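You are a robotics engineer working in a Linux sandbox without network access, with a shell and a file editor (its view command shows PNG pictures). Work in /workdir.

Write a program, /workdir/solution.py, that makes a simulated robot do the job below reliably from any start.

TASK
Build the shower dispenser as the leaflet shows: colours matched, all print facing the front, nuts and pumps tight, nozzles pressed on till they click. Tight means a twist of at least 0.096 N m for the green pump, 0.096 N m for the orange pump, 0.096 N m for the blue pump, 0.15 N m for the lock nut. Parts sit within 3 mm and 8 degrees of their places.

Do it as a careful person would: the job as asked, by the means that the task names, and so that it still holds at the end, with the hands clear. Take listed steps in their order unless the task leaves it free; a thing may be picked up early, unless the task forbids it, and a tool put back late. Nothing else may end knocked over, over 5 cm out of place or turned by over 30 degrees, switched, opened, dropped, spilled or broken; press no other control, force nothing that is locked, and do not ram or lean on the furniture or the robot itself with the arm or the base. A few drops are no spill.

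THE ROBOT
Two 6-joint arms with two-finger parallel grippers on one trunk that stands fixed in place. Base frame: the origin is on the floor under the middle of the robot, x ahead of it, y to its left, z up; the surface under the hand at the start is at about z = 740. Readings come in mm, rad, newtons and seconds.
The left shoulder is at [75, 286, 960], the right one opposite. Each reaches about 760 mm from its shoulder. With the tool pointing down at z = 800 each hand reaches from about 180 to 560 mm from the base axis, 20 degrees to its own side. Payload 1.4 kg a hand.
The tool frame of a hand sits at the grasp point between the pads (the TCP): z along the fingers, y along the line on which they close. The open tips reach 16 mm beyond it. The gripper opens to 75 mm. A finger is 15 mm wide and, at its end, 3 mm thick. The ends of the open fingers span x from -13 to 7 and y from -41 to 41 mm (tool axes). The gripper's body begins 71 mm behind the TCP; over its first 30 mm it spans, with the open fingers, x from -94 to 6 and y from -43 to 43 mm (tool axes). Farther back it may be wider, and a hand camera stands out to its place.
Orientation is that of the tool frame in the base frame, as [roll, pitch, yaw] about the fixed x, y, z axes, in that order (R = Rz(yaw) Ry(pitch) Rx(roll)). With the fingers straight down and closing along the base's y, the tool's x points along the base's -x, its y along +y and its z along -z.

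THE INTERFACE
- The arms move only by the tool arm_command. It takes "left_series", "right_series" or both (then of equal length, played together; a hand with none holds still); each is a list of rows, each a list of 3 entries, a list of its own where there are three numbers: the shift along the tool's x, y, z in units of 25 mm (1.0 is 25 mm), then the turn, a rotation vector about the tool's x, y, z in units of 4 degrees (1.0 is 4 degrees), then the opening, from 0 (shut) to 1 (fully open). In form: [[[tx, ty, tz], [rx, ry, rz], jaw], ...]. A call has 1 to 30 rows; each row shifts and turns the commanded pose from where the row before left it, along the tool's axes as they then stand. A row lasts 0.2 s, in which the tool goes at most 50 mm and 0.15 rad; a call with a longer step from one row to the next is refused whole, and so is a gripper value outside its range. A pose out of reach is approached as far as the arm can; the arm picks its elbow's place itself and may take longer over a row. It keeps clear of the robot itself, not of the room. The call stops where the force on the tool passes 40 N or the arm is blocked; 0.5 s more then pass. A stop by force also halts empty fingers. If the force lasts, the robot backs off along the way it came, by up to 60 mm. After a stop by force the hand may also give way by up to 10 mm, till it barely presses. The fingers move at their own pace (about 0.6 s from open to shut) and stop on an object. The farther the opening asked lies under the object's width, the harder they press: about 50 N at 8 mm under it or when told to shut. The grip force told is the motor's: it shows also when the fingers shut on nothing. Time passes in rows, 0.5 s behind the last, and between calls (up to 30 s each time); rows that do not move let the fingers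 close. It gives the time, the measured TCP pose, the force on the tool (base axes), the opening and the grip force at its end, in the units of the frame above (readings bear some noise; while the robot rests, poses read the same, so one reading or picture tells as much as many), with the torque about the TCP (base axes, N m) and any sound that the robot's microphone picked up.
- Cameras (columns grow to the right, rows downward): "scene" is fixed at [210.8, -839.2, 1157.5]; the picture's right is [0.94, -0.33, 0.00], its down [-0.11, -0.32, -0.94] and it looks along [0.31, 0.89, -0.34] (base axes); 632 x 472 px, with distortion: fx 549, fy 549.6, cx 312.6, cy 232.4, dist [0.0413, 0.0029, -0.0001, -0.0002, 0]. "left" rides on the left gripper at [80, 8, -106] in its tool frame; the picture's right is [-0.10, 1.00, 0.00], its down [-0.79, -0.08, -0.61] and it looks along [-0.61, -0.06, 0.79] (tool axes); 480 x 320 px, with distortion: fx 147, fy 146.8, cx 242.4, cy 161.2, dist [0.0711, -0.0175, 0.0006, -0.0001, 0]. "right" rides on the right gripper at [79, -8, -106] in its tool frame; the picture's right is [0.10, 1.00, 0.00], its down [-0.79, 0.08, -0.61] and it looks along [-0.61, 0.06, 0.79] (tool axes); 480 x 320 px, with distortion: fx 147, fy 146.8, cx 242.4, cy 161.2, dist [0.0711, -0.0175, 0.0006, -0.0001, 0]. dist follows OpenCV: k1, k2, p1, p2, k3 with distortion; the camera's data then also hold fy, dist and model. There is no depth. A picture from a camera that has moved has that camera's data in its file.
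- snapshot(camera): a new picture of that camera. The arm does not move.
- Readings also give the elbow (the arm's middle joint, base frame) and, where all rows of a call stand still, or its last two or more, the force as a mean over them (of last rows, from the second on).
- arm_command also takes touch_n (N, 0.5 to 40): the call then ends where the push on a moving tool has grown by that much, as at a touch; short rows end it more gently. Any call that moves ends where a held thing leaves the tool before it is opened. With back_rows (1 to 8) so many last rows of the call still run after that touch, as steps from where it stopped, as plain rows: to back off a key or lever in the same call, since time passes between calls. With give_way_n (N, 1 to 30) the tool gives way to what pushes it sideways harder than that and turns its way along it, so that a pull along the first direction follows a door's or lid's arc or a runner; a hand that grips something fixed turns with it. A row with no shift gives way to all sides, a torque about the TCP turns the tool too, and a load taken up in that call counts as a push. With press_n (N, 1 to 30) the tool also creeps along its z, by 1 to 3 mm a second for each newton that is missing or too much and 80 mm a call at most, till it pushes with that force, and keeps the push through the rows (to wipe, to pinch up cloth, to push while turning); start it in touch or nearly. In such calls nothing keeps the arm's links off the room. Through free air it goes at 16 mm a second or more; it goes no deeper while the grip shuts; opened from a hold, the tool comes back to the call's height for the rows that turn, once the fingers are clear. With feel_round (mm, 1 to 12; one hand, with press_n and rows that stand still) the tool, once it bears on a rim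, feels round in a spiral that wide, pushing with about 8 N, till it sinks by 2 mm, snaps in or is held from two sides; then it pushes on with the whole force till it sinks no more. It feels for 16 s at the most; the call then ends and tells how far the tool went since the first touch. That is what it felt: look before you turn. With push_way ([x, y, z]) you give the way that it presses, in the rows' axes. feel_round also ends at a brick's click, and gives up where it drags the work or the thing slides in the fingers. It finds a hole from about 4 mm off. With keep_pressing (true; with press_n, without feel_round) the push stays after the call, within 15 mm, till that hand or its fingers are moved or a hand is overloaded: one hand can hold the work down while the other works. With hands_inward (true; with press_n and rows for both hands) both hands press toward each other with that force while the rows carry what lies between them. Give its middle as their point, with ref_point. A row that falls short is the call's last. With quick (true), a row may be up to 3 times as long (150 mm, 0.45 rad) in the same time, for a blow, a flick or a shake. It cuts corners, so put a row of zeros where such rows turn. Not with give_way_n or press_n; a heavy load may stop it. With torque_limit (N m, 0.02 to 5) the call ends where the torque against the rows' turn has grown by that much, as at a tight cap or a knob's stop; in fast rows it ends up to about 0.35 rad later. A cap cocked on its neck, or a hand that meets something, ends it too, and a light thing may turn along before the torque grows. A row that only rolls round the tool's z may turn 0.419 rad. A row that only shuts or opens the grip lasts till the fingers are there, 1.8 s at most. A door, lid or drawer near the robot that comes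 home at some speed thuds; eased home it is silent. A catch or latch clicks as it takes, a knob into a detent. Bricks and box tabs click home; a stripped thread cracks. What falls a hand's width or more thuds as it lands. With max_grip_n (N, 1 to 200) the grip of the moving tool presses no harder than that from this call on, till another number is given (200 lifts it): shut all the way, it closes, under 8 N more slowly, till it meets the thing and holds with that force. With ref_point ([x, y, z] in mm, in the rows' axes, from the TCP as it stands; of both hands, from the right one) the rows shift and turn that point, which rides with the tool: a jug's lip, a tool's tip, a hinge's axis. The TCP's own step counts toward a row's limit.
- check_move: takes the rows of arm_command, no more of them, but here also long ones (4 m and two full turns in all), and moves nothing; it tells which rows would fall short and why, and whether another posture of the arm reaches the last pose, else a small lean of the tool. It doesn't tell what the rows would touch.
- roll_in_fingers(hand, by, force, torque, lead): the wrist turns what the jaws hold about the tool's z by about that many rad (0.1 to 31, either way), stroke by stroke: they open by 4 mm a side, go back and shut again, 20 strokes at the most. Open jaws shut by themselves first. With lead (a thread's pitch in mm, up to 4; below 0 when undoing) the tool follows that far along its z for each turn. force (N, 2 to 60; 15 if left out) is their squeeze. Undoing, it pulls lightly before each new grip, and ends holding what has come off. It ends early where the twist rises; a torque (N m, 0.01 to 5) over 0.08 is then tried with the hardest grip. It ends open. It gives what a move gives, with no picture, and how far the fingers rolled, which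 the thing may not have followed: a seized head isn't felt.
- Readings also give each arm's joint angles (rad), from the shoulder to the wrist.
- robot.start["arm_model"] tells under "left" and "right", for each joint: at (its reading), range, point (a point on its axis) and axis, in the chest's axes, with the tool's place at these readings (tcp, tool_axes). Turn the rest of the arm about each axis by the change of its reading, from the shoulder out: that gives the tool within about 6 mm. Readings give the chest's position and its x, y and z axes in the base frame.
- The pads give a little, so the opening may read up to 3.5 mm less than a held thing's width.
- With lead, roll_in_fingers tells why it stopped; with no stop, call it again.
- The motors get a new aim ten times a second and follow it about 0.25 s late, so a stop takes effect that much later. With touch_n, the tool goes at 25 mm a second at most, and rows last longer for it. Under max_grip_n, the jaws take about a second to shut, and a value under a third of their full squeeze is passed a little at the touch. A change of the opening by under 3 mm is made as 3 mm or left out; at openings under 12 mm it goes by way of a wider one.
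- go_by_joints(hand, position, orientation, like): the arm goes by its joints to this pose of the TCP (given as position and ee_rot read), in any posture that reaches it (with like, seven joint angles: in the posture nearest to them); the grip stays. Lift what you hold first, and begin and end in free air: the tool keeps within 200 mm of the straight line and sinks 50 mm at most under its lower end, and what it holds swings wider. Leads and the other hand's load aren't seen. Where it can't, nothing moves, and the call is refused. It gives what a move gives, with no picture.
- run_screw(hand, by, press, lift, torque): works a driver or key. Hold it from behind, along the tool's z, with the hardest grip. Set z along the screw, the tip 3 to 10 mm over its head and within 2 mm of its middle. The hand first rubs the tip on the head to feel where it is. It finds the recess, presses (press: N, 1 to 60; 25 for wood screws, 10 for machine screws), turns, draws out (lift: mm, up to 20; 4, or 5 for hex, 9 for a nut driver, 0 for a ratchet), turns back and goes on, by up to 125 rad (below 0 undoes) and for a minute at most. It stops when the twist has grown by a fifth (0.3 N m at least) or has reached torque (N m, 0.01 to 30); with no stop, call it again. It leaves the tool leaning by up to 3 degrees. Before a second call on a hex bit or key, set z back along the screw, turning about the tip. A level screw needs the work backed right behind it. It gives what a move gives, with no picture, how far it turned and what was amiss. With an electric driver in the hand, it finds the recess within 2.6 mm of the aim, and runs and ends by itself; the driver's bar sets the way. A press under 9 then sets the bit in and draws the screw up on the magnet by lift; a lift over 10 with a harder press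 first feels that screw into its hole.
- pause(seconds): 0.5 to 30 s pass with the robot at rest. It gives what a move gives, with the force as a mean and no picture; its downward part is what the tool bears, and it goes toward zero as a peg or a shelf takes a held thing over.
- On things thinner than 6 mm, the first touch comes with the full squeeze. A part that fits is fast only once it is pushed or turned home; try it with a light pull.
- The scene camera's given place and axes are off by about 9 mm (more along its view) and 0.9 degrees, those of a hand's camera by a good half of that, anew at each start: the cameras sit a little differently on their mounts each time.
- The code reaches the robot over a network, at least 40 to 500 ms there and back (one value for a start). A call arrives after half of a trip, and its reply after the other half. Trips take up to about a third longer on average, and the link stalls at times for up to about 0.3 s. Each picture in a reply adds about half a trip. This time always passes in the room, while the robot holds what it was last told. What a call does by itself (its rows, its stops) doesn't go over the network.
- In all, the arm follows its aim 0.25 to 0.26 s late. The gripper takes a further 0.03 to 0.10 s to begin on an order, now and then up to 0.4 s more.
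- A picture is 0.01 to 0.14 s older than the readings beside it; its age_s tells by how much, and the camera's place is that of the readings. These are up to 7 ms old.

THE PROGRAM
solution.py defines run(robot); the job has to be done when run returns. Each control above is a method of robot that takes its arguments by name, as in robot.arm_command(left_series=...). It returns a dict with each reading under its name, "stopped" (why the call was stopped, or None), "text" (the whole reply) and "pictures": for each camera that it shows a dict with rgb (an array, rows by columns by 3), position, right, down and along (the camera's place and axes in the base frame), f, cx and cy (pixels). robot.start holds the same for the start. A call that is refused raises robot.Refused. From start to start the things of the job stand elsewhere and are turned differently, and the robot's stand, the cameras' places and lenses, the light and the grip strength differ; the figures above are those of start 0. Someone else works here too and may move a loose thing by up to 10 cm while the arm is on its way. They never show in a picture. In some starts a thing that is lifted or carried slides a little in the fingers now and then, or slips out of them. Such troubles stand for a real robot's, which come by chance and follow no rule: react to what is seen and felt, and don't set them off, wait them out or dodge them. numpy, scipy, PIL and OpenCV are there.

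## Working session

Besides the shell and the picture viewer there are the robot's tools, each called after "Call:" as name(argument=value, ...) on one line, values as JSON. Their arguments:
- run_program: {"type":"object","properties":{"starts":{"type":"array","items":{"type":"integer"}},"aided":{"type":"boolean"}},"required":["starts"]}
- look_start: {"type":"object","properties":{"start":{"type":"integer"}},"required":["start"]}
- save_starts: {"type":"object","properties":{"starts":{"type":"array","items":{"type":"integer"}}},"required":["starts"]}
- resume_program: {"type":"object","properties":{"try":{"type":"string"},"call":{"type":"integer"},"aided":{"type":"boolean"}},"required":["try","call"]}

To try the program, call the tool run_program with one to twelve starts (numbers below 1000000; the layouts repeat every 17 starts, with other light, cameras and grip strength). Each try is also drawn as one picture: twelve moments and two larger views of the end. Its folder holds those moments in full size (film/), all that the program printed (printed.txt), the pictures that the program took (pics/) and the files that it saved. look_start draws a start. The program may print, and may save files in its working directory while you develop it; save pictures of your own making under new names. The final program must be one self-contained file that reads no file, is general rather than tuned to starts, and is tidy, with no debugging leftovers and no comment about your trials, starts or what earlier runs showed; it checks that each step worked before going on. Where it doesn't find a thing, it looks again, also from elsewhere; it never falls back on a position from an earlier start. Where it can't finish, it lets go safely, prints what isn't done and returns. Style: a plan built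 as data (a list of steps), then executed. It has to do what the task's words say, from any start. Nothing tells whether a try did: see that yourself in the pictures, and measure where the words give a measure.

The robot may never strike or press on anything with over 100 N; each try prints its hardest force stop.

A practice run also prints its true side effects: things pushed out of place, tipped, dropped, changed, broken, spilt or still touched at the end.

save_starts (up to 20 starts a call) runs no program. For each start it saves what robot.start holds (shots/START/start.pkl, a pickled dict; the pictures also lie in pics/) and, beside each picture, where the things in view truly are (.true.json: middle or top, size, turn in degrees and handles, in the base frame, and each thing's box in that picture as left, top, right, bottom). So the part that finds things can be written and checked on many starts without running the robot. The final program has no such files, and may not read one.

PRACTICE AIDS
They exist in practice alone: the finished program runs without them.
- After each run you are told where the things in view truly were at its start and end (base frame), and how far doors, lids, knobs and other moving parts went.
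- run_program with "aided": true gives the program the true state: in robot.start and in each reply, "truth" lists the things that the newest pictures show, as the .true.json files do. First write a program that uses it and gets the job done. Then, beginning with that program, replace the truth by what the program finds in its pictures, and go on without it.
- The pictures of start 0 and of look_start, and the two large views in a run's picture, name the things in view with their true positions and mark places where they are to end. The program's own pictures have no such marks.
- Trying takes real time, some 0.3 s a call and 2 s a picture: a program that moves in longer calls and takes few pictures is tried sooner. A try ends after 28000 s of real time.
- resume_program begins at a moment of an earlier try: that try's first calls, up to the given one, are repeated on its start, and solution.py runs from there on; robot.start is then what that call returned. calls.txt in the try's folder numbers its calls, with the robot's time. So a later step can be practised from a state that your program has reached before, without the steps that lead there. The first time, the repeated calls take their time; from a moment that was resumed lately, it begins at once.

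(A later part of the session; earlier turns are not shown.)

```bash
cd /workdir && cat src/a_base.py src/d_things.py src/e_arm.py
```

```text
import contextlib
import functools
import itertools
from collections import defaultdict, namedtuple

import cv2
import numpy as np
from scipy.spatial import ConvexHull
from scipy.spatial.transform import Rotation

cv2.setNumThreads(1)

TABLE = 740.0
DEG = np.pi / 180
X, Y, Z = np.eye(3)
COLOURS = ("green", "orange", "blue")
PAINTS = ("table", "steel", "white", "black", "wood") + COLOURS
SHADES = np.array([(1.13, 1, 0.72), (1.02, 1, 0.92), (1.02, 1, 0.92), (1, 1, 1), (1.45, 1, 0.52),
                   (0.5, 1, 0.5), (2.1, 1, 0.28), (0.55, 1, 1.6)])      # red, green and blue of each paint


class Trouble(Exception):
    """A step did not go as planned."""


class Stopped(Trouble):
    """The robot ended a move early."""


class NoGrasp(Trouble):
    """No chain of grasps takes a thing to where it is wanted."""


# ---------------------------------------------------------------- poses
# Poses are 4 x 4 matrices in mm; most helpers also take whole arrays of them.

def norm(vector):
    return np.linalg.norm(vector, axis=-1)


def unit(vector):
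    return vector / (norm(vector)[..., None] + 1e-12)


def wrap(angle):
    return (angle + np.pi) % (2 * np.pi) - np.pi


def turn(vector):
    """The rotation matrix of a rotation vector."""
    vector = np.asarray(vector, float)
    return Rotation.from_rotvec(vector.reshape(-1, 3)).as_matrix().reshape(vector.shape[:-1] + (3, 3))


def turn_of(matrix):
    """The rotation vector of a rotation matrix or a pose."""
    flat = np.array(matrix[..., :3, :3]).reshape(-1, 3, 3)
    return Rotation.from_matrix(flat).as_rotvec().reshape(matrix.shape[:-2] + (3,))


def about(axis, angle):
    return turn(np.asarray(angle, float)[..., None] * axis)


def frame(position=(0, 0, 0), rotation=np.eye(3)):
    pose = np.zeros(np.broadcast_shapes(np.shape(position)[:-1], rotation.shape[:-2]) + (4, 4))
    pose[..., :3, :3], pose[..., :3, 3], pose[..., 3, 3] = rotation, position, 1
    return pose


def spun(axis, degrees):
    return frame(rotation=about(axis, np.asarray(degrees) * DEG))


def inverse(pose):
    back = pose[..., :3, :3].swapaxes(-1, -2)
    return frame(-(back @ pose[..., :3, 3:])[..., 0], back)


def apply(pose, points):
    points = np.asarray(points, float)
    if points.ndim == 1:
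        return pose[..., :3, :3] @ points + pose[..., :3, 3]
    return points @ pose[..., :3, :3].swapaxes(-1, -2) + pose[..., None, :3, 3]


def nudged(pose, step):
    """The pose shifted by step[:3] and turned about its own origin by step[3:], in outer axes."""
    return frame(pose[..., :3, 3] + step[..., :3], turn(step[..., 3:]) @ pose[..., :3, :3])


def shifted(pose, shift):
    return frame(pose[..., :3, 3] + shift, pose[..., :3, :3])


def step_between(start, end):
    rotation = end[..., :3, :3] @ start[..., :3, :3].swapaxes(-1, -2)
    return np.concatenate([end[..., :3, 3] - start[..., :3, 3], turn_of(rotation)], -1)


def between(start, end, shares):
    return nudged(start, np.asarray(shares)[..., None] * step_between(start, end))


def yaw_of(pose):
    return np.arctan2(pose[..., 1, 0], pose[..., 0, 0])


def tilt_of(pose):
    return np.arccos(np.clip(pose[..., 2, 2], -1, 1))


def lever(offset):
    """Turns a small step about one point into the same step about a point at this offset."""
    matrix = np.eye(6)
    matrix[:3, 3:] = np.cross(np.eye(3), offset).T
    return matrix


def grid(*axes):
    return np.stack(np.meshgrid(*axes, indexing="ij"), -1).reshape(-1, len(axes))


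# ---------------------------------------------------------------- the things
# Each has its origin in the middle of its foot, and its front towards its own -y.

POCKETS = dict(zip(COLOURS, (-62.0, 0.0, 62.0)))
POSTS = (-106.0, 106.0)
ROW, SLOT_ROW = 8.0, -33.0
FLOOR, SLOT_TOP, POCKET_TOP, POST_TOP, STUD_TOP = 5.6, 15.0, 25.4, 113.6, 131.2

PAD = np.array([-1.0, 0, 9])    # the middle of the fingers' ends, in the tool's frame
ALL_ROUND = np.arange(0, 360, 15)
Grasp = namedtuple("Grasp", "pose width cost")

# A thing's shape may fit in several turns, its twins. The sign tells which is the true one: probes on a face
# and beside them, the face's normal, a test of their colours, and from how far that can be told.
Sign = namedtuple("Sign", "twins inner outer normal test reach")
SURE = 0.8      # the lead in votes that settles it; one near, square look gives one vote


class Kind(Shape):
    """A shape with its marks (patches of one paint that give it away), its ways of resting and its grasps."""

    def __init__(self, solids, marks, rests, grasps=(), weight=0.0, round_=False, sign=None, least=0.45, faces_us=False,
                 slack=0.0, parks=None, **lines):
        super().__init__(solids, **lines)
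        self.marks, self.rests, self.grasps = marks, rests, grasps
        self.slack = slack      # degrees by which it may lean when it is set down
        self.weight, self.round, self.sign, self.least, self.faces_us = weight, round_, sign, least, faces_us
        self.parks = parks or [pose for pose in rests if apply(pose, self.corners)[:, 2].min() < TABLE + 1]


def rest(height, axis=Z, degrees=0):
    return frame((0, 0, TABLE + height)) @ spun(axis, degrees)


def pinches(tips, width, headings, pitches, best=10, cost=0.0):
    """Grasps that lean about the closing line, with the fingers' lowest corners at the point given."""
    heading, pitch = grid(headings, pitches).T
    rise = 7 * np.cos(pitch * DEG) + np.maximum(8 * np.sin(pitch * DEG), -3 * np.sin(pitch * DEG))
    poses = aimed(tips + np.outer(rise, Z), heading, pitch) @ frame(-PAD)
    return [Grasp(pose, width, cost + abs(lean - best) / 60) for pose, lean in zip(poses, pitch)]


def pinches_lying(rest_, points, height, width, pitches=(-33, -22, -5, 15, 35, 49)):
    """Grasps of a thing that lies on its side: across its axis, at these points of it, this high over the table."""
    heading = np.arctan2(rest_[1, 2], rest_[0, 2]) / DEG
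    return [grasp._replace(pose=inverse(rest_) @ grasp.pose) for x, y, _ in apply(rest_, points)
            for grasp in pinches((x, y, TABLE + height), width, (heading, heading + 180), pitches, cost=1.5)]


def on_axis(*heights):
    return np.outer(heights, Z)


def on_front(y, across, up):
    return np.insert(grid(across, up), 1, y, axis=1)


def is_printed(colour, share, inner, outer):
    """From -1 to 1: whether the inner probes have lost this share of the colour that the outer ones have."""
    plain, inner, outer = (np.log(rgb) - np.log(rgb).mean() for rgb in (SHADES[PAINTS.index(colour)], inner + 2, outer + 2))
    inner, outer = np.array([inner, outer]) @ plain / (plain @ plain)
    return np.clip(2.5 * (outer - inner) / max(outer, 0.4) / share - 1.25, -1, 1)


def is_closed(inner, outer):
    """From -1 to 1: whether the inner colour is as bright as the outer one."""
    return np.clip((0.3 - abs(np.log((inner.mean() + 4) / (outer.mean() + 4)))) / 0.2, -1, 1)


def stand_kind():
    solids, ridges = [block("steel", 0, 0, (0, FLOOR), 240, 88)], []
    for x in POCKETS.values():
        solids.append(block("black", x, SLOT_ROW, (FLOOR, SLOT_TOP), 57, 11))
        ridges.append(loop(np.array([[1, 1], [-1, 1], [-1, -1], [1, -1]]) * 25.25 + [x, ROW], POCKET_TOP))
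        for side in (-25.25, 25.25):
            solids += [block("steel", x + side, ROW, (FLOOR, POCKET_TOP), 2.5, 53, drawn=False),
                       block("steel", x, ROW + side, (FLOOR, POCKET_TOP), 53, 2.5, drawn=False)]
    for x in POSTS:
        solids += [rod("steel", x, ROW, (FLOOR, POST_TOP), 13.8), rod("steel", x, ROW, (POST_TOP - 1, STUD_TOP), 7.8, (0, 1))]
    marks = [Mark(block("grey", 0, 0, (0, 8), 240, 88)), Mark(block("black", 0, SLOT_ROW, (5, 14), 181, 11), 0.3)]
    grasps = [grasp for x in (-31, 31) for grasp in pinches((x, ROW, 10), 14, (90, -90), range(-20, 60, 10))]
    return Kind(solids, marks, [rest(0)], grasps, weight=9.0, ridges=ridges)


def flask_kind(colour):
    solids = [block(colour, 0, 0, (0, 102.8), 46, 46, 5, (3, 4)), rod(colour, 0, 0, (102, 130), 22.9)]
    marks = [Mark(block(colour, 0, 0, (1, 102), 44, 44)), Mark(drum(colour, (104, 130), 23), 0.3)]
    grasps = pinches((0, 0, 108), 22.9, ALL_ROUND, (-42, -25, 0, 15, 25, 35, 50, 60, 70, 80), best=20)
    twins, across = spun(Z, (0, 90, 180, 270)), np.linspace(-13, 13, 5)
    rests = [rest(0), *rest(23, X, 90) @ twins]
    grasps += [grasp for lying in rests[1:] for grasp in pinches_lying(lying, on_axis(50), 17.0, 46, (-15, 10, 35))]
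    sign = Sign(twins, on_front(-23, across, np.linspace(40, 84, 8)),
                on_front(-23, across, (18, 26, 96)), -Y, functools.partial(is_printed, colour, 0.9), 700)
    return Kind(solids, marks, rests[:2], grasps, weight=0.6, sign=sign, parks=rests, rims=[rim(0, 0, 130, 17)])


def plate_kind(colour):
    twins = np.array([np.eye(4), spun(Z, 180), *[frame(28 * Z) @ spun(axis, 180) for axis in (X, Y)]])
    flat = rest(1.9, X, -90)
    grasps = pinches((0, 0, 16), 49.2, (90,), (-35, -20, 0, 10, 20, 30, 45, 50, 55), best=45)
    grasps += pinches((0, -2, 22), 49.2, (90,), (30, 45, 55), best=45, cost=3)
    grasps += pinches((0, 0, 16), 3.8, (0,), (-20, 0, 20, 40), cost=0.5)
    grasps += pinches_lying(flat, on_axis(23), 1.0, 49.2)
    grasps = [grasp._replace(pose=twin @ grasp.pose) for twin in twins for grasp in grasps]
    across = np.linspace(-19, 19, 20)
    sign = Sign(twins, on_front(-1.9, across, (17, 18.7, 20.3, 22)), on_front(-1.9, across[::2], (8, 12)), -Y,
                functools.partial(is_printed, colour, 0.5), 280)
    return Kind([block(colour, 0, 0, (0, 28), 49.2, 3.8)], [Mark(block(colour, 0, 0, (5, 28), 49.2, 3.8))],
                [rest(4), rest(0), flat, flat @ twins[1]], grasps, sign=sign)


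def bar_kind():
    holes = [(x, 0, 6, 26) for x in POCKETS.values()]
    rims = [rim(*hole) for hole in holes] + [rim(x, 0, 6, 9) for x in POSTS]
    marks = [Mark(block("grey", 0, 0, (0, 6), 240, 40), holes=holes)]
    grasps = [grasp for x, z, cost in ((0, -2.5, 0), (0, 1.5, 2), (-31, 1.5, 3), (31, 1.5, 3), (-85, 1.5, 5), (85, 1.5, 5))
              for grasp in pinches((x, 0, z), 40, (0, 180), range(-10, 60, 10), cost=cost)]
    grasps += [grasp for y in (-15.7, 15.7) for grasp in pinches((0, y, 0.5), 8.6, (0, 180), (10, 20, 30), cost=2)]    # by a hole
    return Kind([block("black", 0, 0, (0, 6), 240, 40)], marks, [rest(10), rest(0)], grasps, weight=0.5, rims=rims)


def nut_kind():
    twins, lying = np.array([np.eye(4), frame(16 * Z) @ spun(Y, 180)]), rest(10.7, X, 90)
    grasps = pinches((0, 0, 4), 21.4, ALL_ROUND, (-15, 0, 10, 20, 30, 40, 50))
    grasps += [grasp._replace(pose=twins[1] @ grasp.pose) for grasp in pinches((0, 0, 4), 21.4, ALL_ROUND[::2], (-33, 10, 49))]
    grasps += [grasp._replace(pose=spun(Z, yaw) @ grasp.pose) for yaw in ALL_ROUND[::3]
               for grasp in pinches_lying(lying, on_axis(2, 14), 5.0, 21.4)]
    ring = np.c_[outline(2, 2, 1, 8), np.zeros(8)]
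    sign = Sign(twins, 1.8 * ring + 16 * Z, 7 * ring + 16 * Z, Z, is_closed, 300)
    return Kind([rod("steel", 0, 0, (0, 16), 21.4, (0, 2))], [Mark(drum("grey", (0, 15), 21))], [rest(0), lying], grasps,
                round_=True, sign=sign, least=0.3, slack=12.0)


def pump_kind(colour):
    solids = [rod(colour, 0, 0, (97.3, 114.3), 31.8, (0, 1.5)), rod(colour, 0, 0, (113, 122.4), 15),
              rod("white", 0, 0, (121, 134), 7.2), rod("white", 0, 0, (80, 98), 12), rod("white", 0, 0, (0, 81), 5.2)]
    grasps = pinches((0, 0, 101), 31.8, ALL_ROUND, (-42, -30, 0, 10, 20, 30, 40, 52, 62, 72, 82))
    turned = rest(134, Y, 180)
    grasps += [grasp._replace(pose=inverse(turned) @ grasp.pose)
               for grasp in pinches((0, 0, TABLE + 23), 31.8, ALL_ROUND[::2], (30, 50, 58), cost=1.5)]
    marks = [Mark(drum(colour, (97, 115), 32)), Mark(drum("white", (5, 96), 8), 0.8)]
    rests = [rest(10), rest(15.9, X, 90), rest(2.6, X, 82.2), rest(76, X, 123), turned]
    return Kind(solids, marks, rests, grasps, round_=True, slack=12.0, parks=rests[1:2])


def nozzle_kind(colour):
    solids = [rod(colour, 0, 0, (0, 17.8), 21.2, (0, 1.5)), block(colour, 0, -21, (11, 17), 6.7, 26)]
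    marks = [Mark(drum(colour, (0, 18), 21.5)), Mark(block(colour, 0, -24, (11, 17), 6.7, 20), 0.7)]
    headings = [middle + side for middle in (90, -90) for side in range(-30, 31, 15)]
    grasps = pinches((0, 0, 4), 21.2, headings, (-15, 0, 10, 20, 30, 40, 50))
    turned = rest(17.8, Y, 180)
    across = pinches((0, 0, TABLE + 3), 21.2, (90, -90), (-15, 10, 35), cost=1.5)
    along = pinches((0, -11.9, TABLE + 1), 44.6, (-12, 12, 168, 192), (-33, 49), cost=1.5)
    grasps += [grasp._replace(pose=inverse(turned) @ grasp.pose) for grasp in across + along]
    sides = [rest(10.6, Y, 90 * side) @ spun(Z, 12 * side) for side in (1, -1)]
    grasps += [grasp for side in sides for grasp in pinches_lying(side, on_axis(9, 14) - 11.9 * Y, 2.0, 44.6)]
    return Kind(solids, marks, [rest(0), turned, *sides], grasps, slack=12.0)


def rack_kind():
    solids = [block("wood", 0, 0, (0, 4), 180, 62, drawn=False), block("wood", 0, 0, (98.6, 107.4), 180, 39),
              *[block("wood", x, 0, (4, 99), 7.5, 39) for x in (-86, 86)]]
    return Kind(solids, [Mark(block("wood", 0, 0, (0, 107), 180, 42))], [rest(0)])


def holder_kind():
    solids = [block("wood", 0, 0, (0, 4), 240, 24, drawn=False), block("wood", 0, 0, (0, 14), 210, 12, drawn=False)]
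    return Kind(solids, [Mark(block("wood", 0, 0, (0, 6), 240, 24))], [rest(0)])


def cradle_kind():
    """The two wooden supports that the bar lies on."""
    supports = [block("wood", x, 0, (0, 13), 14, 62, drawn=False) for x in (-82, 82)]
    return Kind([*supports, block("wood", 0, 0, (0, 4), 164, 14, drawn=False)], [], [rest(0)])


def leaflet_kind():
    """The slanted board on its foot; its origin is the middle of its lower edge."""
    def prism(paint, *profile):
        return Solid([[x, y, z] for x in (-213, 213) for y, z in profile], paint, drawn=False)

    board = (0, 0), (170, 250), (173, 248), (3, -2)
    return Kind([prism("white", *board, (170, 0))], [Mark(prism("grey", *board))], [rest(0)], faces_us=True)


def hand_solids(side, opening):
    """Fingers, body, and last the camera with its stalk, in the tool's frame."""
    def finger(sign, *sections):
        return Solid([[x, sign * (opening / 2 + y), z] for z, front, back, inner, outer in sections
                      for x in (front, back) for y in (inner, outer)], "black")

    sections = [(16, 7, -4, 0, 3), (-24, 7, -48, 1, 13), (-50, 7, -93, 3, 20), (-71, 7, -94, 3, 20)]
    fingers = [finger(sign, *part) for sign in (-1, 1) for part in (sections[:2], sections[1:])]
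    stalk = Solid([[x, 8 * side + y, z + rise] for x, z in ((-20, -108), (80, -118))
                   for y in (-5, 5) for rise in (-5, 5)], "black")
    return [*fingers, block("black", -44, 0, (-88, -71), 100, 86), rod("black", -44, 0, (-195, -88), 62),
            stalk, block("black", 86, 8 * side, (-128, -106), 20, 26)]


class Thing:
    """A thing of the job, placed in the room, in a hand or on another thing."""

    def __init__(self, name, kind, slot):
        self.name, self.kind, self.slot = name, kind, slot
        self.parent, self.local, self.known = None, frame((400, 0, TABLE)) @ spun(Z, -90), False
        self.votes = np.zeros(len(kind.sign.twins) if kind.sign else 1)     # for each twin being the true one
        self.tried = []         # tool poses at which a hand has reached for it
        self.latched = False    # whether it was heard to click home

    @property
    def pose(self):
        return self.local if self.parent is None else self.parent.pose @ self.local

    @property
    def base(self):
        """The thing that it stands on in the end, or itself."""
        return self.parent.base if isinstance(self.parent, Thing) else self

    @property
    def middle(self):
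        return apply(self.pose, self.kind.middle)

    @property
    def sure(self):
        """Whether it is known which way round the thing is."""
        return (self.votes[0] - self.votes[1:] > SURE).all()

    def turn_to(self, twin):
        """Takes this twin for the true one."""
        twins = self.kind.sign.twins
        order = np.abs((twins[twin] @ twins)[:, None] - twins).sum((2, 3)).argmin(1)
        self.local, self.votes = self.local @ twins[twin], self.votes[order]

    def turn_like(self, pose):
        """Takes the twin that lies most like this pose; a round thing on its side gets its own y upward."""
        if self.kind.sign:
            self.turn_to(norm(step_between(pose, self.pose @ self.kind.sign.twins)[:, 3:]).argmin())
        if self.kind.round and abs(self.pose[2, 2]) < 0.95:
            self.local = self.local @ frame(rotation=about(Z, np.arctan2(-self.pose[2, 0], self.pose[2, 1])))


def make_things(first_slot):
    kinds = {"stand": stand_kind(), "bar": bar_kind(), "first nut": nut_kind(), "second nut": nut_kind(),
             "rack": rack_kind(), "holder": holder_kind(), "cradle": cradle_kind(), "leaflet": leaflet_kind()}
    for colour in COLOURS:
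        kinds |= {f"{colour} flask": flask_kind(colour), f"{colour} nameplate": plate_kind(colour),
                  f"{colour} pump": pump_kind(colour), f"{colour} nozzle": nozzle_kind(colour)}
    return {name: Thing(name, kind, first_slot + 6 * k + np.arange(6)) for k, (name, kind) in enumerate(kinds.items())}


# ---------------------------------------------------------------- an arm and how it truly lies

SAG = np.array([0, 0.0008, 0.0008, 0.008, 0.003, 0])
ARM_SPREAD = np.array([[0.008, 0.01, 0.01, 0.04, 0.022, 0.042],    # joint offsets
                       [0, 0.0006, 0.0006, 0.003, 0.002, 0],       # sag for each N m
                       [0.0012, 0.0015, 0.002, 0.003, 0.002, 0.002],   # what changes with the posture
                       [2.5, 3, 3, 0.004, 0.007, 0.002],           # the place of its root
                       [4, 4.5, 4.5, 0.006, 0.006, 0.004]])        # the camera on its mount
WOBBLE = 2


def camera_pose(data):
    axes = Rotation.from_matrix(np.c_[data["right"], data["down"], data["along"]]).as_matrix()
    return frame(data["position"], axes)


class Arm:
    """One arm: its readings, and the errors that lie between them and the truth."""

    def __init__(self, name, start, first_slot):
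        self.name, self.side = name, 1 if name == "left" else -1
        model, chest = start["arm_model"][name], np.array(start["chest position"])
        self.root = chest + [*model["point"][0][:2], model["point"][1][2]]
        self.read(start)
        self.mount = inverse(chain(self.root, self.q)[0]) @ camera_pose(start["pictures"][name])
        self.errors = np.zeros(ARM_SPREAD.shape)
        self.errors[0, 3], self.errors[3, 4] = 0.03, -0.012
        tool, points, axes = chain(self.root, joints_for(self.root, aimed((340, 160 * self.side, 850), 0)))
        self.swing = np.cross(axes, tool[:3, 3] - points)
        self.slot = first_slot + np.arange(ARM_SPREAD.size)
        self.aim, self.jaw, self.droop = self.q, 1.0, 0.0
        self.resting = HOME + np.eye(6)[0] * 0.8 * self.side
        self.last_look, self.tint = self.q, None

    def read(self, reply):
        turned = Rotation.from_euler("xyz", reply[f"{self.name}_ee_rot"]).as_matrix()
        self.q = joints_for(self.root, frame(reply[f"{self.name}_position"], turned))
        self.opening = reply[f"{self.name}_opening"]
        self.wrench = np.r_[reply[f"{self.name}_wrist_force"], reply[f"{self.name}_wrist_torque"]]

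    def footing(self, errors):
        """The joints' offsets turn the hand but hardly shift it in the middle of its range."""
        return nudged(frame(self.root - errors[..., 0, :] @ self.swing), errors[..., 3, :]) @ frame(-self.root)

    def bend(self, q, errors):
        return errors[..., 0, :] + (SAG + errors[..., 1, :]) * weight_torques(self.root, q) + errors[..., WOBBLE, :]

    def tool_at(self, q, errors=None):
        errors = self.errors if errors is None else errors
        return self.footing(errors) @ chain(self.root, q + self.bend(q, errors))[0]

    def camera_at(self, q, errors=None):
        errors = self.errors if errors is None else errors
        return self.tool_at(q, errors) @ nudged(self.mount, errors[..., 4, :])

    def joints_for(self, pose):
        """The readings at which the tool truly has this pose."""
        bent = joints_for(self.root, inverse(self.footing(self.errors)) @ pose)
        return bent - self.bend(bent - self.errors[0], self.errors)

    @property
    def pose(self):
        return self.tool_at(self.q)

    def effects(self, place, q):
        """How each error shifts and turns the tool or the camera, about the room's origin."""
        trials = self.errors + 1e-5 * np.eye(self.errors.size).reshape(-1, *self.errors.shape)
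        pose = place(q)
        return lever(-pose[:3, 3]) @ step_between(pose, place(q, trials)).T / 1e-5
```

```bash
cd /workdir && cat src/i_rig.py src/j_carry.py
```

```text
# ---------------------------------------------------------------- moving and looking

EMPTY = 5.5     # shut fingers that read less hold a thin thing or none
GIVE = 135.0    # mm by which the tool may trail its aim before the robot may give that aim up


def push(force=(0, 0, 0), torque=(0, 0, 0)):
    return np.r_[force, torque].astype(float)


class Rig:
    """The robot's controls, with the soft joints' lag made up for."""

    def __init__(self, robot):
        self.robot, self.map = robot, Map(robot.start)
        self.arms, self.things = self.map.arms, self.map.things
        self.busy, self.astray, self.clicked, self.picture, self.fits = self.arms[0], True, False, None, {}

    def call(self, control, **arguments):
        try:
            reply = getattr(self.robot, control)(**arguments)
        except self.robot.Refused as refusal:
            raise Trouble(f"{control} was refused: {refusal}") from None
        self.clicked |= any(sound in reply["text"] for sound in ("click", "snap"))
        stopped, before = reply["stopped"], [arm.opening for arm in self.arms]
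        for arm in self.arms:
            arm.read(reply)
        for arm, opening in zip(self.arms, before):
            load = self.held(arm)
            if load and arm.opening < EMPTY and (opening >= EMPTY or (arm is self.busy and "left the tool" in str(stopped))):
                self.map.lose(load)
                raise Trouble(f"the {load.name} slipped out of the fingers")
        if stopped:
            raise Stopped(f"the arm was stopped: {stopped}")

    def held(self, arm):
        return next((thing for thing in self.map.known() if thing.parent is arm), None)

    def look(self, arm, *wanted):
        """Takes a picture and corrects the map by it; says whether all wanted things were where expected."""
        self.picture = Picture(self.robot.snapshot(camera=arm.name)["pictures"][arm.name], arm)
        arm.q = self.picture.q
        if (load := self.held(arm)) in wanted:
            self.fits = self.map.take_in_held(self.picture, load, *wanted)
            if not self.fits[load] and arm.opening < EMPTY:
                self.map.lose(load)
                raise Trouble(f"the {load.name} is not seen in the fingers")
        else:
            self.fits = self.map.take_in(self.picture, *wanted)
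        return all(self.fits[thing] for thing in wanted)

    def send(self, arm, aims, jaws=None, **options):
        """Sends one row for each of these aims of the joints."""
        poses = chain(arm.root, np.array([arm.aim, *aims]))[0]
        steps = inverse(poses[:-1]) @ poses[1:]
        rows = list(map(list, zip((steps[:, :3, 3] / 25).round(9).tolist(), (turn_of(steps) / 4 / DEG).round(9).tolist(),
                                  jaws or [arm.jaw] * len(steps))))
        for part in np.array_split(np.arange(len(rows)), 1 + (len(rows) - 1) // 30):
            self.astray = True
            self.call("arm_command", **{f"{arm.name}_series": rows[part[0]:part[-1] + 1]}, **options)
            arm.aim = aims[part[-1]]
            self.astray = norm(np.diff(chain(arm.root, np.array([arm.aim, arm.q]))[0], axis=0)[0, :3, 3]) > GIVE

    def rebase(self):
        """Makes the robot's aims and the ones reckoned here the same again, after a stop."""
        for arm in self.arms if self.astray else ():
            pose, arm.aim = chain(arm.root, arm.q)[0], arm.q
            self.call("go_by_joints", hand=arm.name, position=pose[:3, 3].tolist(),
                      orientation=Rotation.from_matrix(pose[:3, :3]).as_euler("xyz").tolist())
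        self.astray = False

    def lead(self, arm, path, wrench):
        """How far the aims must lie beyond the joints to exert this wrench at the pads and bear the load."""
        load = self.held(arm)
        wrench = wrench + push(Z * load.kind.weight) if load else wrench
        return load_torques(arm.root, path, wrench, apply(chain(arm.root, path)[0], PAD)) / STIFFNESS + arm.droop

    def follow(self, arm, path, lead):
        """Sends a path of joint angles with this lead, and puts in rows where a step would be too long."""
        self.rebase()
        aims = np.vstack([arm.aim, path + lead])
        poses = chain(arm.root, aims)[0]
        steps = step_between(poses[:-1], poses[1:])
        counts = np.maximum(norm(steps[:, :3]) / 47, norm(steps[:, 3:]) / 0.145).astype(int) + 1
        self.send(arm, np.vstack([np.linspace(a, b, n + 1)[1:] for a, b, n in zip(aims, aims[1:], counts)]))

    def drag_along(self, arm, path, wrench=push()):
        """Follows a path with the aims ahead by what the joints' friction takes."""
        rates = np.diff(np.vstack([arm.q, path]), axis=0)
        self.follow(arm, path, self.lead(arm, path, wrench) + FRICTION * np.tanh(rates / 0.0005))

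    @staticmethod
    def pace(poses, speed):
        """Shares of the way along these poses, one for each row, with a soft start and stop."""
        steps = step_between(poses[:-1], poses[1:])
        rows = len(steps) * max(norm(steps[:, :3]).max() / (0.2 * speed), norm(steps[:, 3:]).max() / 0.135)
        count = int(rows + min(rows, 1.2)) + 1
        pace = np.minimum(np.minimum(np.arange(1, count + 1) / 1.7, np.arange(count, 0, -1) / 2.2), 1)
        return np.cumsum(pace) / pace.sum()

    def drive(self, arm, goals, speed=215):
        """Moves the joints straight through these readings; speed is in mm a second."""
        legs = [start + np.outer(self.pace(chain(arm.root, np.linspace(start, end, 9))[0], speed), end - start)
                for start, end in zip([arm.q, *goals], goals)]
        if legs:
            self.drag_along(arm, np.vstack(legs))

    def line(self, arm, pose, shares):
        path = arm.joints_for(between(arm.pose, pose, shares))
        if leeway(path[-1]) < 0:
            raise Trouble(f"the {arm.name} arm cannot reach that far")
        return path

    def glide(self, arm, pose, speed=100, wrench=push()):
        """Moves the tool in a straight line."""
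        self.drag_along(arm, self.line(arm, pose, self.pace(np.array([arm.pose, pose]), speed)), wrench)

    def ease(self, arm, pose, speed=40, wrench=push()):
        """Moves the tool in a straight line with a dying tremble, which frees the joints from their friction."""
        shares = np.r_[self.pace(np.array([arm.pose, pose]), speed), np.ones(4)]
        shares = np.r_[shares, np.ones(max(9 - len(shares), 0))]
        left = np.arange(len(shares))[::-1]
        tremble = np.minimum(0.55 + 0.15 * left, 1.7) * (-1) ** left * (left > 0)
        path = self.line(arm, pose, shares)
        self.follow(arm, path, self.lead(arm, path, np.outer(shares, wrench)) + np.outer(tremble, FRICTION))

    def settle(self, arm, pose, speed=40):
        """Eases to a pose in free air, and learns by how much the joints fall short there."""
        self.ease(arm, pose, speed)
        if -10 < arm.pose[2, 3] - pose[2, 3] < 6:
            arm.droop = np.clip(arm.droop + 0.6 * (arm.joints_for(pose) - arm.q), -2 * FRICTION, 2 * FRICTION)

    def come_down(self, arm, pose):
        """Comes down on a pose from close above it, in two goes if the first falls short."""
        if norm((pose - arm.pose)[:2, 3]) > 3:
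            self.glide(arm, frame([*pose[:2, 3], arm.pose[2, 3] - 10], pose[:3, :3]))
        self.settle(arm, pose, speed=50)
        if norm((pose - arm.pose)[:3, 3]) > 2.5:
            self.settle(arm, pose)

    def feel(self, arm, poses, forces):
        """Goes through these poses, one for each row, trembling and pushing with these forces."""
        path, left = arm.joints_for(poses), np.arange(len(poses))[::-1]
        tremble = np.outer(1.5 * (-1) ** left * (left > 0), FRICTION)
        self.follow(arm, path, self.lead(arm, path, np.c_[forces, 0 * forces]) + tremble)

    def scrub(self, arm, pose, sideways, down):
        """Holds the aim at a pose and pushes down and all round in a spiral, with these forces."""
        angles = np.arange(14) * 2 * np.pi / 4.6
        swell = sideways * np.interp(np.arange(14), [0, 7, 10, 13], [0.4, 1, 1, 0])
        twist = swell * np.sin(0.63 * angles) * self.held(arm).kind.corners[:, 0].max() / 1000
        wrenches = np.c_[swell * np.cos(angles), swell * np.sin(angles), np.full(14, -down), np.outer(twist, Z)]
        path = np.tile(arm.joints_for(pose), (14, 1))
        self.follow(arm, path, self.lead(arm, path, wrenches))

    def relax(self, arm):
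        """Aims the joints where they are, so that the hand pushes no more."""
        self.rebase()
        self.follow(arm, np.linspace(arm.aim, arm.q, 3)[1:], 0)

    def grip(self, arm, opening, newtons=200):
        self.rebase()
        arm.jaw = float(np.clip(opening / 75, 0, 1))
        self.send(arm, [arm.aim], max_grip_n=newtons)

    def skin(self, arm):
        """Points on the hand and on what it holds."""
        load = self.held(arm)
        points = hand_skin(arm.side, round(arm.opening if load else max(arm.opening, 75 * arm.jaw)))
        return points if load is None else np.vstack([points, apply(load.local, kind_skin(load.kind))], dtype=np.float32)

    def space(self, *without):
        """What the hands must keep clear of; a lost stand counts at its last place."""
        return Space([thing for thing in self.things.values()
                      if (thing.known or thing.name == "stand") and thing not in without and thing.parent not in self.arms])

    def travel(self, arm, goal):
        """Takes the other arm out of the way, and goes round all things to a posture."""
        self.busy, other, arm.droop = arm, self.arms[arm.side > 0], 0.0
        if np.abs(other.q - other.resting).max() > 0.1:
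            self.drive(other, self.space().route(other, other.q, other.resting, self.skin(other)))
        self.drive(arm, self.space().route(arm, arm.q, goal, self.skin(arm)))


# ---------------------------------------------------------------- choosing grasps

TAKING_GAP, LEAVING_GAP, HOVER = 8.0, 4.0, 45.0
REGRASP_COST = 6.0
FALL = 7.0      # mm that a thing may drop when it is set on the table
Carry = namedtuple("Carry", "arm grasp pose goal cost")


def strain(arm, tools, lift, least=0.07):
    """How awkward these tool poses are for the arm, there and that much higher; infinite out of reach."""
    q = arm.joints_for(np.array([tools, shifted(tools, lift * Z)]))
    margins = np.minimum(q - LOWEST, HIGHEST - q)
    cost = (2 * np.exp(-margins / 0.14).sum(-1) + 0.3 * q[..., 4] ** 2 + 0.1 * q[..., 5] ** 2).max(0)
    cost += (norm((tools[..., :3, 3] - arm.root)[..., :2]) / 600) ** 3
    return np.where(margins.min((0, -1)) > least, cost, np.inf)


def crowding(room):
    """The cost of having no more room than this."""
    return np.select([room >= 10, room >= 6, room >= 3, room >= 1], [0, 0.2, 0.8, 3], np.inf)


def height_of(poses, points):
    """How high the lowest of these points is over the table."""
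    return (poses[..., 2, :3] @ points.T).min(-1) + poses[..., 2, 3] - TABLE


def spared(kind, pose, grasps):
    """Grasps that set a thing on the table, leant less and held higher where the hand needs that; and their costs."""
    tools = pose @ grasps
    if height_of(pose, kind.corners) > 1:
        return grasps, 0 * tools[..., 2, 3]
    pitch = np.arctan2(-tools[..., 2, 0], -tools[..., 2, 2]) / DEG
    lean = np.clip(pitch - np.clip(pitch, -30, 46), -kind.slack, kind.slack)
    tools = tools @ frame(PAD) @ spun(Y, lean) @ frame(-PAD)
    load = height_of(tools @ inverse(grasps), kind.corners)
    rise = np.maximum(-load, 1 - height_of(tools, hand_skin(1, 40, corners=True)))
    cost = np.where(load + rise < FALL, (load + rise + np.abs(lean)) / 8, np.inf)
    return inverse(pose) @ shifted(tools, rise[..., None] * Z), cost


def lift_for(space, kind, pose):
    """How far a thing must rise from a pose to be clear of all others."""
    lifts = np.arange(HOVER, 140, 10)
    return lifts[np.argmax(space.room(shifted(pose, np.outer(lifts, Z)), kind_skin(kind)) >= 10)]


def parking(space, kind, area, rests, allowed=None):
    """Poses on free spots of the table, spread over the area (two corners) and in all turns."""
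    spots = grid(np.arange(max(area[0, 0], 270), min(area[1, 0], 540), 15), np.arange(*area[:, 1], 15))
    spots = spots[space.maps[-1][space.cells(spots)] < TABLE]
    spots, chosen = spots[allowed(spots)] if allowed else spots, []
    for spot in spots[np.argsort(np.abs(spots[:, 0] - 370) + 0.25 * np.abs(spots[:, 1]))]:
        if len(chosen) < 14 and all(norm(spot - other) > 75 for other in chosen):
            chosen.append(spot)
    poses = np.array([frame([*spot, 0], about(Z, yaw)) @ frame(-apply(rest_, kind.middle) * [1, 1, 0]) @ rest_
                      for rest_ in rests for spot in chosen for yaw in np.arange(12) * 30 * DEG]).reshape(-1, 4, 4)
    return poses[space.room(shifted(poses, 2 * Z), kind_skin(kind)) >= 16]


class Carrier:
    """Finds the cheapest chain of carries that takes a thing to one of its goals, by way of the table.

    Its table of costs has a column for each hold, and rows for taking the thing from its place and from each
    parking pose, and for setting it to each parking pose and each goal."""

    def __init__(self, arms, space, thing, goals, parks, goal_cost):
        self.space, self.parks, self.poses = space, len(parks), np.concatenate([[thing.pose], parks, parks, goals])
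        self.holds = [(arm, grasp) for arm in arms for grasp in thing.kind.grasps]
        in_hand = thing.parent in arms
        if in_hand:
            self.holds.append((thing.parent, Grasp(inverse(thing.local), thing.parent.opening, 0.0)))
        grasps = np.array([grasp.pose for _, grasp in self.holds])
        is_own = np.arange(len(grasps)) >= len(grasps) - in_hand
        sides, extras = np.array([(arm.side, grasp.cost / 2) for arm, grasp in self.holds]).T
        lifts = [lift_for(space, thing.kind, pose) for pose in self.poses[[0, -1]]]
        self.costs, self.grasps, ways = np.full((len(self.poses), len(grasps)), np.inf), [], {}
        for row, pose in enumerate(self.poses):
            way = row > self.parks, *pose[2].round(2)
            if way not in ways:
                used, cost = spared(thing.kind, pose, grasps) if way[0] else (grasps, np.where(is_own, np.inf, 0))
                tools = pose @ used
                clear = (height_of(tools, hand_skin(1, 40, corners=True)) > 0) & (apply(tools, [88, 0, -120])[:, 2] > TABLE + 15)
                level = np.abs(tools[:, 2, 1]) < 0.35       # the fingers come from above, one on each side
                ways[way] = used, np.where(clear & level, cost + extras, np.inf)
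            used, cost = ways[way]
            self.grasps.append(used)
            for arm in arms:
                columns = np.flatnonzero((sides == arm.side) & np.isfinite(cost))
                tools, is_goal = pose @ used[columns], row > 2 * self.parks
                lift = lifts[1] if is_goal else HOVER if row else lifts[0]
                self.costs[row, columns] = cost[columns] + strain(arm, tools, lift, np.where(is_own[columns], 0.02, 0.07))
                if is_goal:
                    self.costs[row, columns] += goal_cost(arm, tools)
        for tool in thing.tried:
            self.costs[0] += 3 * np.exp(-(norm(step_between(tool, thing.pose @ grasps) * [1, 1, 1, 30, 30, 30]) / 15) ** 2)
        self.checked, self.grace = np.zeros(self.costs.shape, bool), np.outer(2.5 * is_own, Z)
        if in_hand:
            self.costs[0], self.checked[0] = np.where(is_own, 0, np.inf), True

    def check(self, row, column):
        """Adds the cost of crowding at a pose, for this hold and the others of its kind."""
        arm, width = self.holds[column][0], self.holds[column][1].width
        alike = np.array([holder is arm and grasp.width == width for holder, grasp in self.holds])
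        columns = np.flatnonzero(alike & ~self.checked[row] & np.isfinite(self.costs[row]))
        gap = LEAVING_GAP if row > self.parks else TAKING_GAP
        q = arm.joints_for(shifted(self.poses[row] @ self.grasps[row][columns], self.grace[columns]))
        self.costs[row, columns] += crowding(self.space.arm_room(arm, q, hand_skin(arm.side, round(width + 2 * gap))))
        self.checked[row, columns] = True

    def cheapest(self):
        """The cheapest chain by the costs known so far, as rows and columns: take, set, take, ... set."""
        first, taking, setting, ending = np.split(self.costs, [1, 1 + self.parks, 1 + 2 * self.parks])
        totals, origins = [first[0]], []
        for _ in range(3 if self.parks else 0):
            arrivals = setting + totals[-1]
            departures = taking + arrivals.min(1)[:, None] + REGRASP_COST
            totals.append(departures.min(0))
            origins.append((departures.argmin(0), arrivals.argmin(1)))
        ends = np.array(totals)[:, None] + ending
        if not np.isfinite(ends).any():
            return None
        stage, goal, column = np.unravel_index(ends.argmin(), ends.shape)
        links = [(1 + 2 * self.parks + goal, column)]
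        for parks, columns in origins[:stage][::-1]:
            park = parks[column]
            links, column = [(1 + self.parks + park, columns[park]), (1 + park, column), *links], columns[park]
        return [(0, column), *links]

    def first_carry(self):
        """The first carry of the cheapest chain that has room; its goal is None if it ends on the way."""
        while links := self.cheapest():
            unchecked = [link for link in links if not self.checked[link]]
            if not unchecked:
                row, column = links[1]
                goal = row - 1 - 2 * self.parks if len(links) == 2 else None
                return Carry(*self.holds[column], self.poses[row], goal, sum(self.costs[link] for link in links))
            self.check(*unchecked[0])
        return None
```

```bash
cd /workdir && cat src/l_hands.py src/m_fit.py
```

```text
# ---------------------------------------------------------------- taking and setting down

IN_HAND = np.array([1.5, 0.5, 1.5, 0.012, 0.04, 0.012])


def no_cost(arm, tools):
    return 0.0


class Hands(Finder):
    """Takes things, and regrips them by way of the table."""

    def tool_for(self, thing, pose, rise=0.0):
        """The tool's pose that puts the held thing at this pose, or so much higher."""
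        return shifted(pose @ inverse(thing.local), rise * Z)

    def close_on(self, thing, arm, grasp):
        """Grips a thing and says so; does nothing more if a look shows that it lies elsewhere."""
        before, arm.jaw = thing.pose, min((grasp.width + 2 * TAKING_GAP) / 75, 1.0)
        self.travel(arm, arm.joints_for(shifted(thing.pose @ grasp.pose, HOVER * Z)))
        if not self.is_there(arm, thing) or norm(step_between(before, thing.pose) * [1, 1, 1, 50, 50, 50]) > 12:
            return False
        tool = thing.pose @ grasp.pose
        thing.tried.append(tool)
        on_table = height_of(tool, self.skin(arm)) < 2.5
        self.come_down(arm, shifted(tool, 4 * on_table * Z))
        if on_table:
            self.ease(arm, shifted(tool, -2.5 * Z))
        if norm((tool - arm.pose)[:3, 3]) > 7:
            self.map.lose(thing)
            raise Trouble(f"the fingers did not get round the {thing.name}")
        self.grip(arm, 0)
        if not -4.5 < arm.opening - grasp.width < 2.5:
            self.map.lose(thing)
            raise Trouble(f"the fingers did not close on the {thing.name}")
        self.map.put(thing, arm.pose @ self.squeezed(inverse(arm.pose) @ thing.pose, grasp), IN_HAND, arm)
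        return True

    def take(self, thing, arm, grasp):
        """Grips and lifts a thing, unless it has been moved."""
        lift = lift_for(self.space(thing), thing.kind, thing.pose)
        if self.close_on(thing, arm, grasp):
            self.glide(arm, shifted(arm.pose, lift * Z))
            self.look(arm, thing)

    @staticmethod
    def squeezed(local, grasp):
        """A thing's pose in the hand once the pads have centred it and squared it up."""
        pads = grasp.pose @ frame(PAD)
        step = step_between(frame(PAD), local @ pads) * [1, 0, 1, 0, 1, 0]
        return nudged(frame(PAD), step) @ inverse(pads)

    def let_go(self, arm, thing, pose, spread, parent=None):
        """Opens the fingers a little and draws them up off the thing, which should then have this pose."""
        self.relax(arm)
        self.map.put(thing, pose, spread, parent)
        self.grip(arm, arm.opening + 1 + 2 * LEAVING_GAP)
        self.glide(arm, shifted(arm.pose, HOVER * Z), speed=80)

    def carry_over(self, thing, pose, rise):
        """Carries the held thing to this height over a pose."""
        self.travel(thing.parent, thing.parent.joints_for(self.tool_for(thing, pose, rise)))

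    def correct(self, thing, pose, rise):
        """The same tool pose after a new look; it may be only a small turn from where the tool is."""
        tool = self.tool_for(thing, pose, rise)
        if norm(step_between(thing.parent.pose, tool)[3:]) > 0.3:
            raise Trouble(f"the {thing.name} has swung in the fingers")
        return tool

    def set_down(self, thing, pose):
        """Sets the held thing on the table."""
        def leant():
            return pose @ spared(thing.kind, pose, inverse(thing.local))[0] @ thing.local

        arm = thing.parent
        self.carry_over(thing, leant(), 25)
        self.look(arm, thing)
        self.ease(arm, self.correct(thing, leant(), -2.5), speed=35)
        self.let_go(arm, thing, pose, RESTING * [0.4, 0.4, 1, 1, 1, 0.4])
        self.is_there(arm, thing)

    def next_carry(self, thing, goals, goal_cost):
        """The first carry on the thing's way to one of these poses, with as few ways of parking as will do."""
        space, parks = self.space(thing), thing.kind.parks
        for rests in [[], parks[:1], parks] if tilt_of(thing.pose) < 0.5 else [[], parks]:
            spots = parking(space, thing.kind, self.area, rests)
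            carry = Carrier(self.arms, space, thing, goals, spots, goal_cost).first_carry()
            if carry and (carry.cost < 2 * REGRASP_COST or rests is parks):
                return carry
        raise NoGrasp(f"no grasp takes the {thing.name} to its place")

    def fetch(self, thing, goals, goal_cost=no_cost, oriented=False):
        """Gets the thing into a hand that can take it to one of the goals; gives that goal's number.

        goals is a function that gives their poses as they are known by then. With oriented, the thing is
        turned over until it is known which way round it is."""
        doubts = 2 * oriented
        for _ in range(16):
            if not thing.known:
                self.search(thing)
            if doubts and not thing.sure and thing.parent is None:
                self.inspect(thing)
            carry = self.next_carry(thing, goals(), goal_cost)
            if thing.parent not in self.arms:
                self.take(thing, carry.arm, carry.grasp)
            elif carry.goal is None:
                self.set_down(thing, carry.pose)
            elif thing.sure or not doubts:
                return carry.goal
            else:
                doubts -= 1
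                with contextlib.suppress(NoGrasp):
                    self.put_aside(thing)
        raise Trouble(f"the {thing.name} did not come into a fit grasp")

    def put_aside(self, thing, allowed=None):
        """Moves a thing to a free spot of the table; allowed is a function that says which spots may be used."""
        for rests in (thing.kind.parks[:1], thing.kind.parks):
            spots = parking(self.space(thing), thing.kind, self.area, rests, allowed)
            with contextlib.suppress(NoGrasp):
                choice = self.fetch(thing, lambda: spots, lambda arm, tools: norm(tools[:, :3, 3] - thing.middle) / 400)
                return self.set_down(thing, spots[choice])
        raise NoGrasp(f"there is no spot for the {thing.name}")

    def lay_down(self, thing):
        """Lowers the held thing onto a free spot of the table just as it lies in the fingers, and lets go."""
        arm = thing.parent
        lowest = height_of(arm.pose, self.skin(arm))
        spots = parking(self.space(), thing.kind, self.area, [shifted(thing.pose, -thing.pose[:3, 3] * [1, 1, 0] - lowest * Z)])
        costs = strain(arm, self.tool_for(thing, spots), HOVER, least=0.02)
        if not np.isfinite(costs).any():
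            raise Trouble(f"there is no spot for the {thing.name}")
        self.carry_over(thing, spots[costs.argmin()], 25)
        self.ease(arm, self.tool_for(thing, spots[costs.argmin()], -2.5), speed=35)
        self.let_go(arm, thing, spots[costs.argmin()], LOOSE)
        self.map.lose(thing)

    def empty_hands(self, but=None):
        for load in filter(None, map(self.held, self.arms)):
            if load is not but:
                try:
                    self.put_aside(load)
                except NoGrasp:
                    self.lay_down(load)

    def get_clear(self):
        """Opens an empty hand, and draws the hand up till it and its load are clear of all things."""
        arm = self.busy
        if not self.held(arm) and arm.jaw == 0:
            self.grip(arm, arm.opening + 1 + 2 * LEAVING_GAP)
        poses = shifted(arm.pose, np.outer(np.arange(0, 160, 10), Z))
        poses = poses[:np.argmin(np.r_[leeway(arm.joints_for(poses)) > 0, False])]
        clear = self.space().room(poses, self.skin(arm)) >= 10
        if not all(thing.known for thing in self.things.values() if thing.kind.grasps):
            clear &= poses[:, 2, 3] > TABLE + 150
        if len(poses) and not clear[0]:
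            self.glide(arm, poses[np.argmax(clear) if clear.any() else -1], speed=60)


# ---------------------------------------------------------------- fitting parts in

SEATED = np.array([0.5, 0.5, 1.0, 0.005, 0.005, 0.008])
ABOVE = 10.0    # mm over a rim at which a part is lined up
ASIDE = 1.3 * np.array([0 * X, 0 * X, Y, -Y, X, -X])    # where one try after another aims
SHORT = (3.0, 4.5, 1.5, 5.5, 0.5)                       # the same for a plate, in front of its slot


def spiral(pose, radius, count=25):
    """Poses that wind outward round this one and come back to it, with a slight twist to and fro."""
    rows = np.arange(count)
    radii, angles = radius * np.interp(rows, [0, 0.75 * count, count - 3, count - 1], [0.25, 1, 1, 0]), rows * 0.86
    shifts = np.outer(radii * np.cos(angles), X) + np.outer(radii * np.sin(angles), Y)
    return nudged(pose, np.c_[shifts, np.outer(radius / 4 * DEG * np.sin(0.54 * rows), Z)])


class Fitter(Hands):
    """Lines a held part up with its seat by sight, and finds the way in by feel."""

    def place_on(self, thing, host):
        return inverse(host.pose) @ thing.pose

    def rise_over(self, thing, host, seat):
        """How far the thing is above its seat."""
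        return (self.place_on(thing, host) - seat)[2, 3]

    def is_over(self, thing, host, seat, rise):
        """Whether the thing is right above its seat, by no more than this."""
        return self.rise_over(thing, host, seat) < rise and norm((self.place_on(thing, host) - seat)[:2, 3]) < 5.5

    def built(self):
        """The stand and the parts on it."""
        stand = self.things["stand"]
        return [thing for thing in self.map.known() if thing.base is stand]

    def look_at_work(self, arm, *wanted):
        """Looks at the stand with its parts, and at other things; says whether the stand is where it was."""
        built = self.built()
        self.map.loosen(built[0], MOVED / 5)
        self.look(arm, *dict.fromkeys([*built, *wanted]))
        return any(self.fits[thing] for thing in built)

    def check_work(self, arm, *wanted):
        """Makes sure that the stand is still there."""
        if not self.look_at_work(arm, *wanted):
            self.map.lose(self.things["stand"])
            raise Trouble("the stand is not where it was")

    def line_up(self, thing, host, seat, rise, moves=3):
        """Brings the held thing to this height over its seat, by looks at it and at the stand."""
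        arm = thing.parent
        for attempt in range(moves + 1):
            self.look_at_work(arm, thing)
            tool = self.correct(thing, host.pose @ seat, rise)
            miss = step_between(thing.pose, tool @ thing.local) * [1, 1, 0.2, 30, 30, 30]
            if attempt == moves or max(norm(miss[:3]), norm(miss[3:])) < 0.9 + 0.3 * attempt:
                return
            self.settle(arm, tool)

    def grope(self, thing, host, poses, along=0.0):
        """Feels along these poses in the host's frame, pushing so hard along its x; bears down lightly at the last."""
        rows, count = np.arange(len(poses) + 5), len(poses)
        forces = np.outer(np.interp(rows, [-1, 3, count + 1, count + 4], [0, along, along, 0]), host.pose[:3, 0])
        forces -= np.outer(np.where(rows < count, 0.7, 2.5), Z)
        self.feel(thing.parent, self.tool_for(thing, host.pose @ poses[np.minimum(rows, count - 1)]), forces)

    def feel_in(self, thing, host, seat, rim, aside):
        """Lowers the held thing onto a rim and feels round till it sinks; says whether it did."""
        arm, passed, aim = thing.parent, rim - 3, shifted(seat, aside + (rim - 1.5) * Z)
        self.line_up(thing, host, shifted(seat, aside), rim + ABOVE)
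        if rim < 3.5:       # too little depth to tell by sight: the rim is touched beside the hole first
            beside = shifted(aim, 3.5 * unit(aside + 0.1 * (X + Y)))
            self.ease(arm, self.tool_for(thing, host.pose @ beside), speed=25)
            self.grope(thing, host, beside[None])
            passed = max(self.rise_over(thing, host, seat) - 1.5, rim - 3.8)
        else:
            self.ease(arm, self.tool_for(thing, host.pose @ aim, -4), speed=25)
        for radius in (3, 5.5):
            if self.rise_over(thing, host, seat) > passed:
                self.grope(thing, host, spiral(aim, radius))
        if self.rise_over(thing, host, seat) > passed:
            return False
        self.look_at_work(arm, thing)
        return self.rise_over(thing, host, seat) < rim + 0.5

    def insert(self, thing, host, seat, rim):
        """Takes the held thing past a rim at this height over its seat."""
        arm = thing.parent
        for aside in ASIDE:
            self.settle(arm, self.tool_for(thing, host.pose @ shifted(seat, aside), rim + ABOVE), speed=70)
            if self.feel_in(thing, host, seat, rim, aside):
                return
            self.glide(arm, shifted(arm.pose, 7 * Z))
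        raise Trouble(f"the {thing.name} did not go in")

    def slot_in(self, thing, host, seat, rim):
        """Sweeps one lower corner of the held plate into its slot, slides it to the slot's end and rights the plate."""
        arm, sides, rows = thing.parent, np.array([1, -1]), np.arange(17)
        corners = frame(np.outer(sides, X) * thing.kind.corners[:, 0].max())
        choices = shifted(seat @ corners @ spun(Y, 8 * sides) @ inverse(corners), rim * Z - 4 * np.outer(sides, X))
        choice = strain(arm, self.tool_for(thing, host.pose @ choices), HOVER, least=0).argmin()
        for short in SHORT:
            start = shifted(choices[choice], -short * Y)
            self.settle(arm, self.tool_for(thing, host.pose @ start, 7), speed=70)
            self.line_up(thing, host, start, 7, moves=2)
            sweep = np.outer(np.interp(rows, [4, 13], [0, 5]), Y) + np.outer(np.interp(rows, [0, 4, 13, 16], [5, -2.5, -4, -6]), Z)
            self.grope(thing, host, shifted(start, sweep))
            _, y, z = (self.place_on(thing, host) - choices[choice])[:3, 3]
            if z < -3.5 and abs(y) < 4.5:
                at_end = shifted(choices[choice], [4 * sides[choice], y, -3.5])
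                poses = between(at_end, shifted(seat, [0, y, rim - 5]), np.interp(np.arange(15), [6, 14], [0, 1]))
                self.grope(thing, host, poses, along=1.6 * sides[choice])
                if self.rise_over(thing, host, seat) < rim - 2.2:
                    return
            self.glide(arm, shifted(arm.pose, (rim + 8 - self.rise_over(thing, host, seat)) * Z))
        raise Trouble(f"the {thing.name} did not go in")

    def push_home(self, thing, host, seat):
        """Takes an inserted thing straight down to its seat."""
        arm, aside = thing.parent, (self.place_on(thing, host) - seat)[:3, 3] * [1, 1, 0]
        tool = self.tool_for(thing, host.pose @ shifted(seat, aside), -3)
        self.ease(arm, tool)
        for sideways, down in ((1.5, 3), (3, 6), (3, 10)):
            if self.rise_over(thing, host, seat) > 1.6:
                self.scrub(arm, tool, sideways, down)
                self.look_at_work(arm, thing)
        if not self.is_over(thing, host, seat, 3):
            self.glide(arm, shifted(tool, 35 * Z))
            raise Trouble(f"the {thing.name} did not go all the way down")
```

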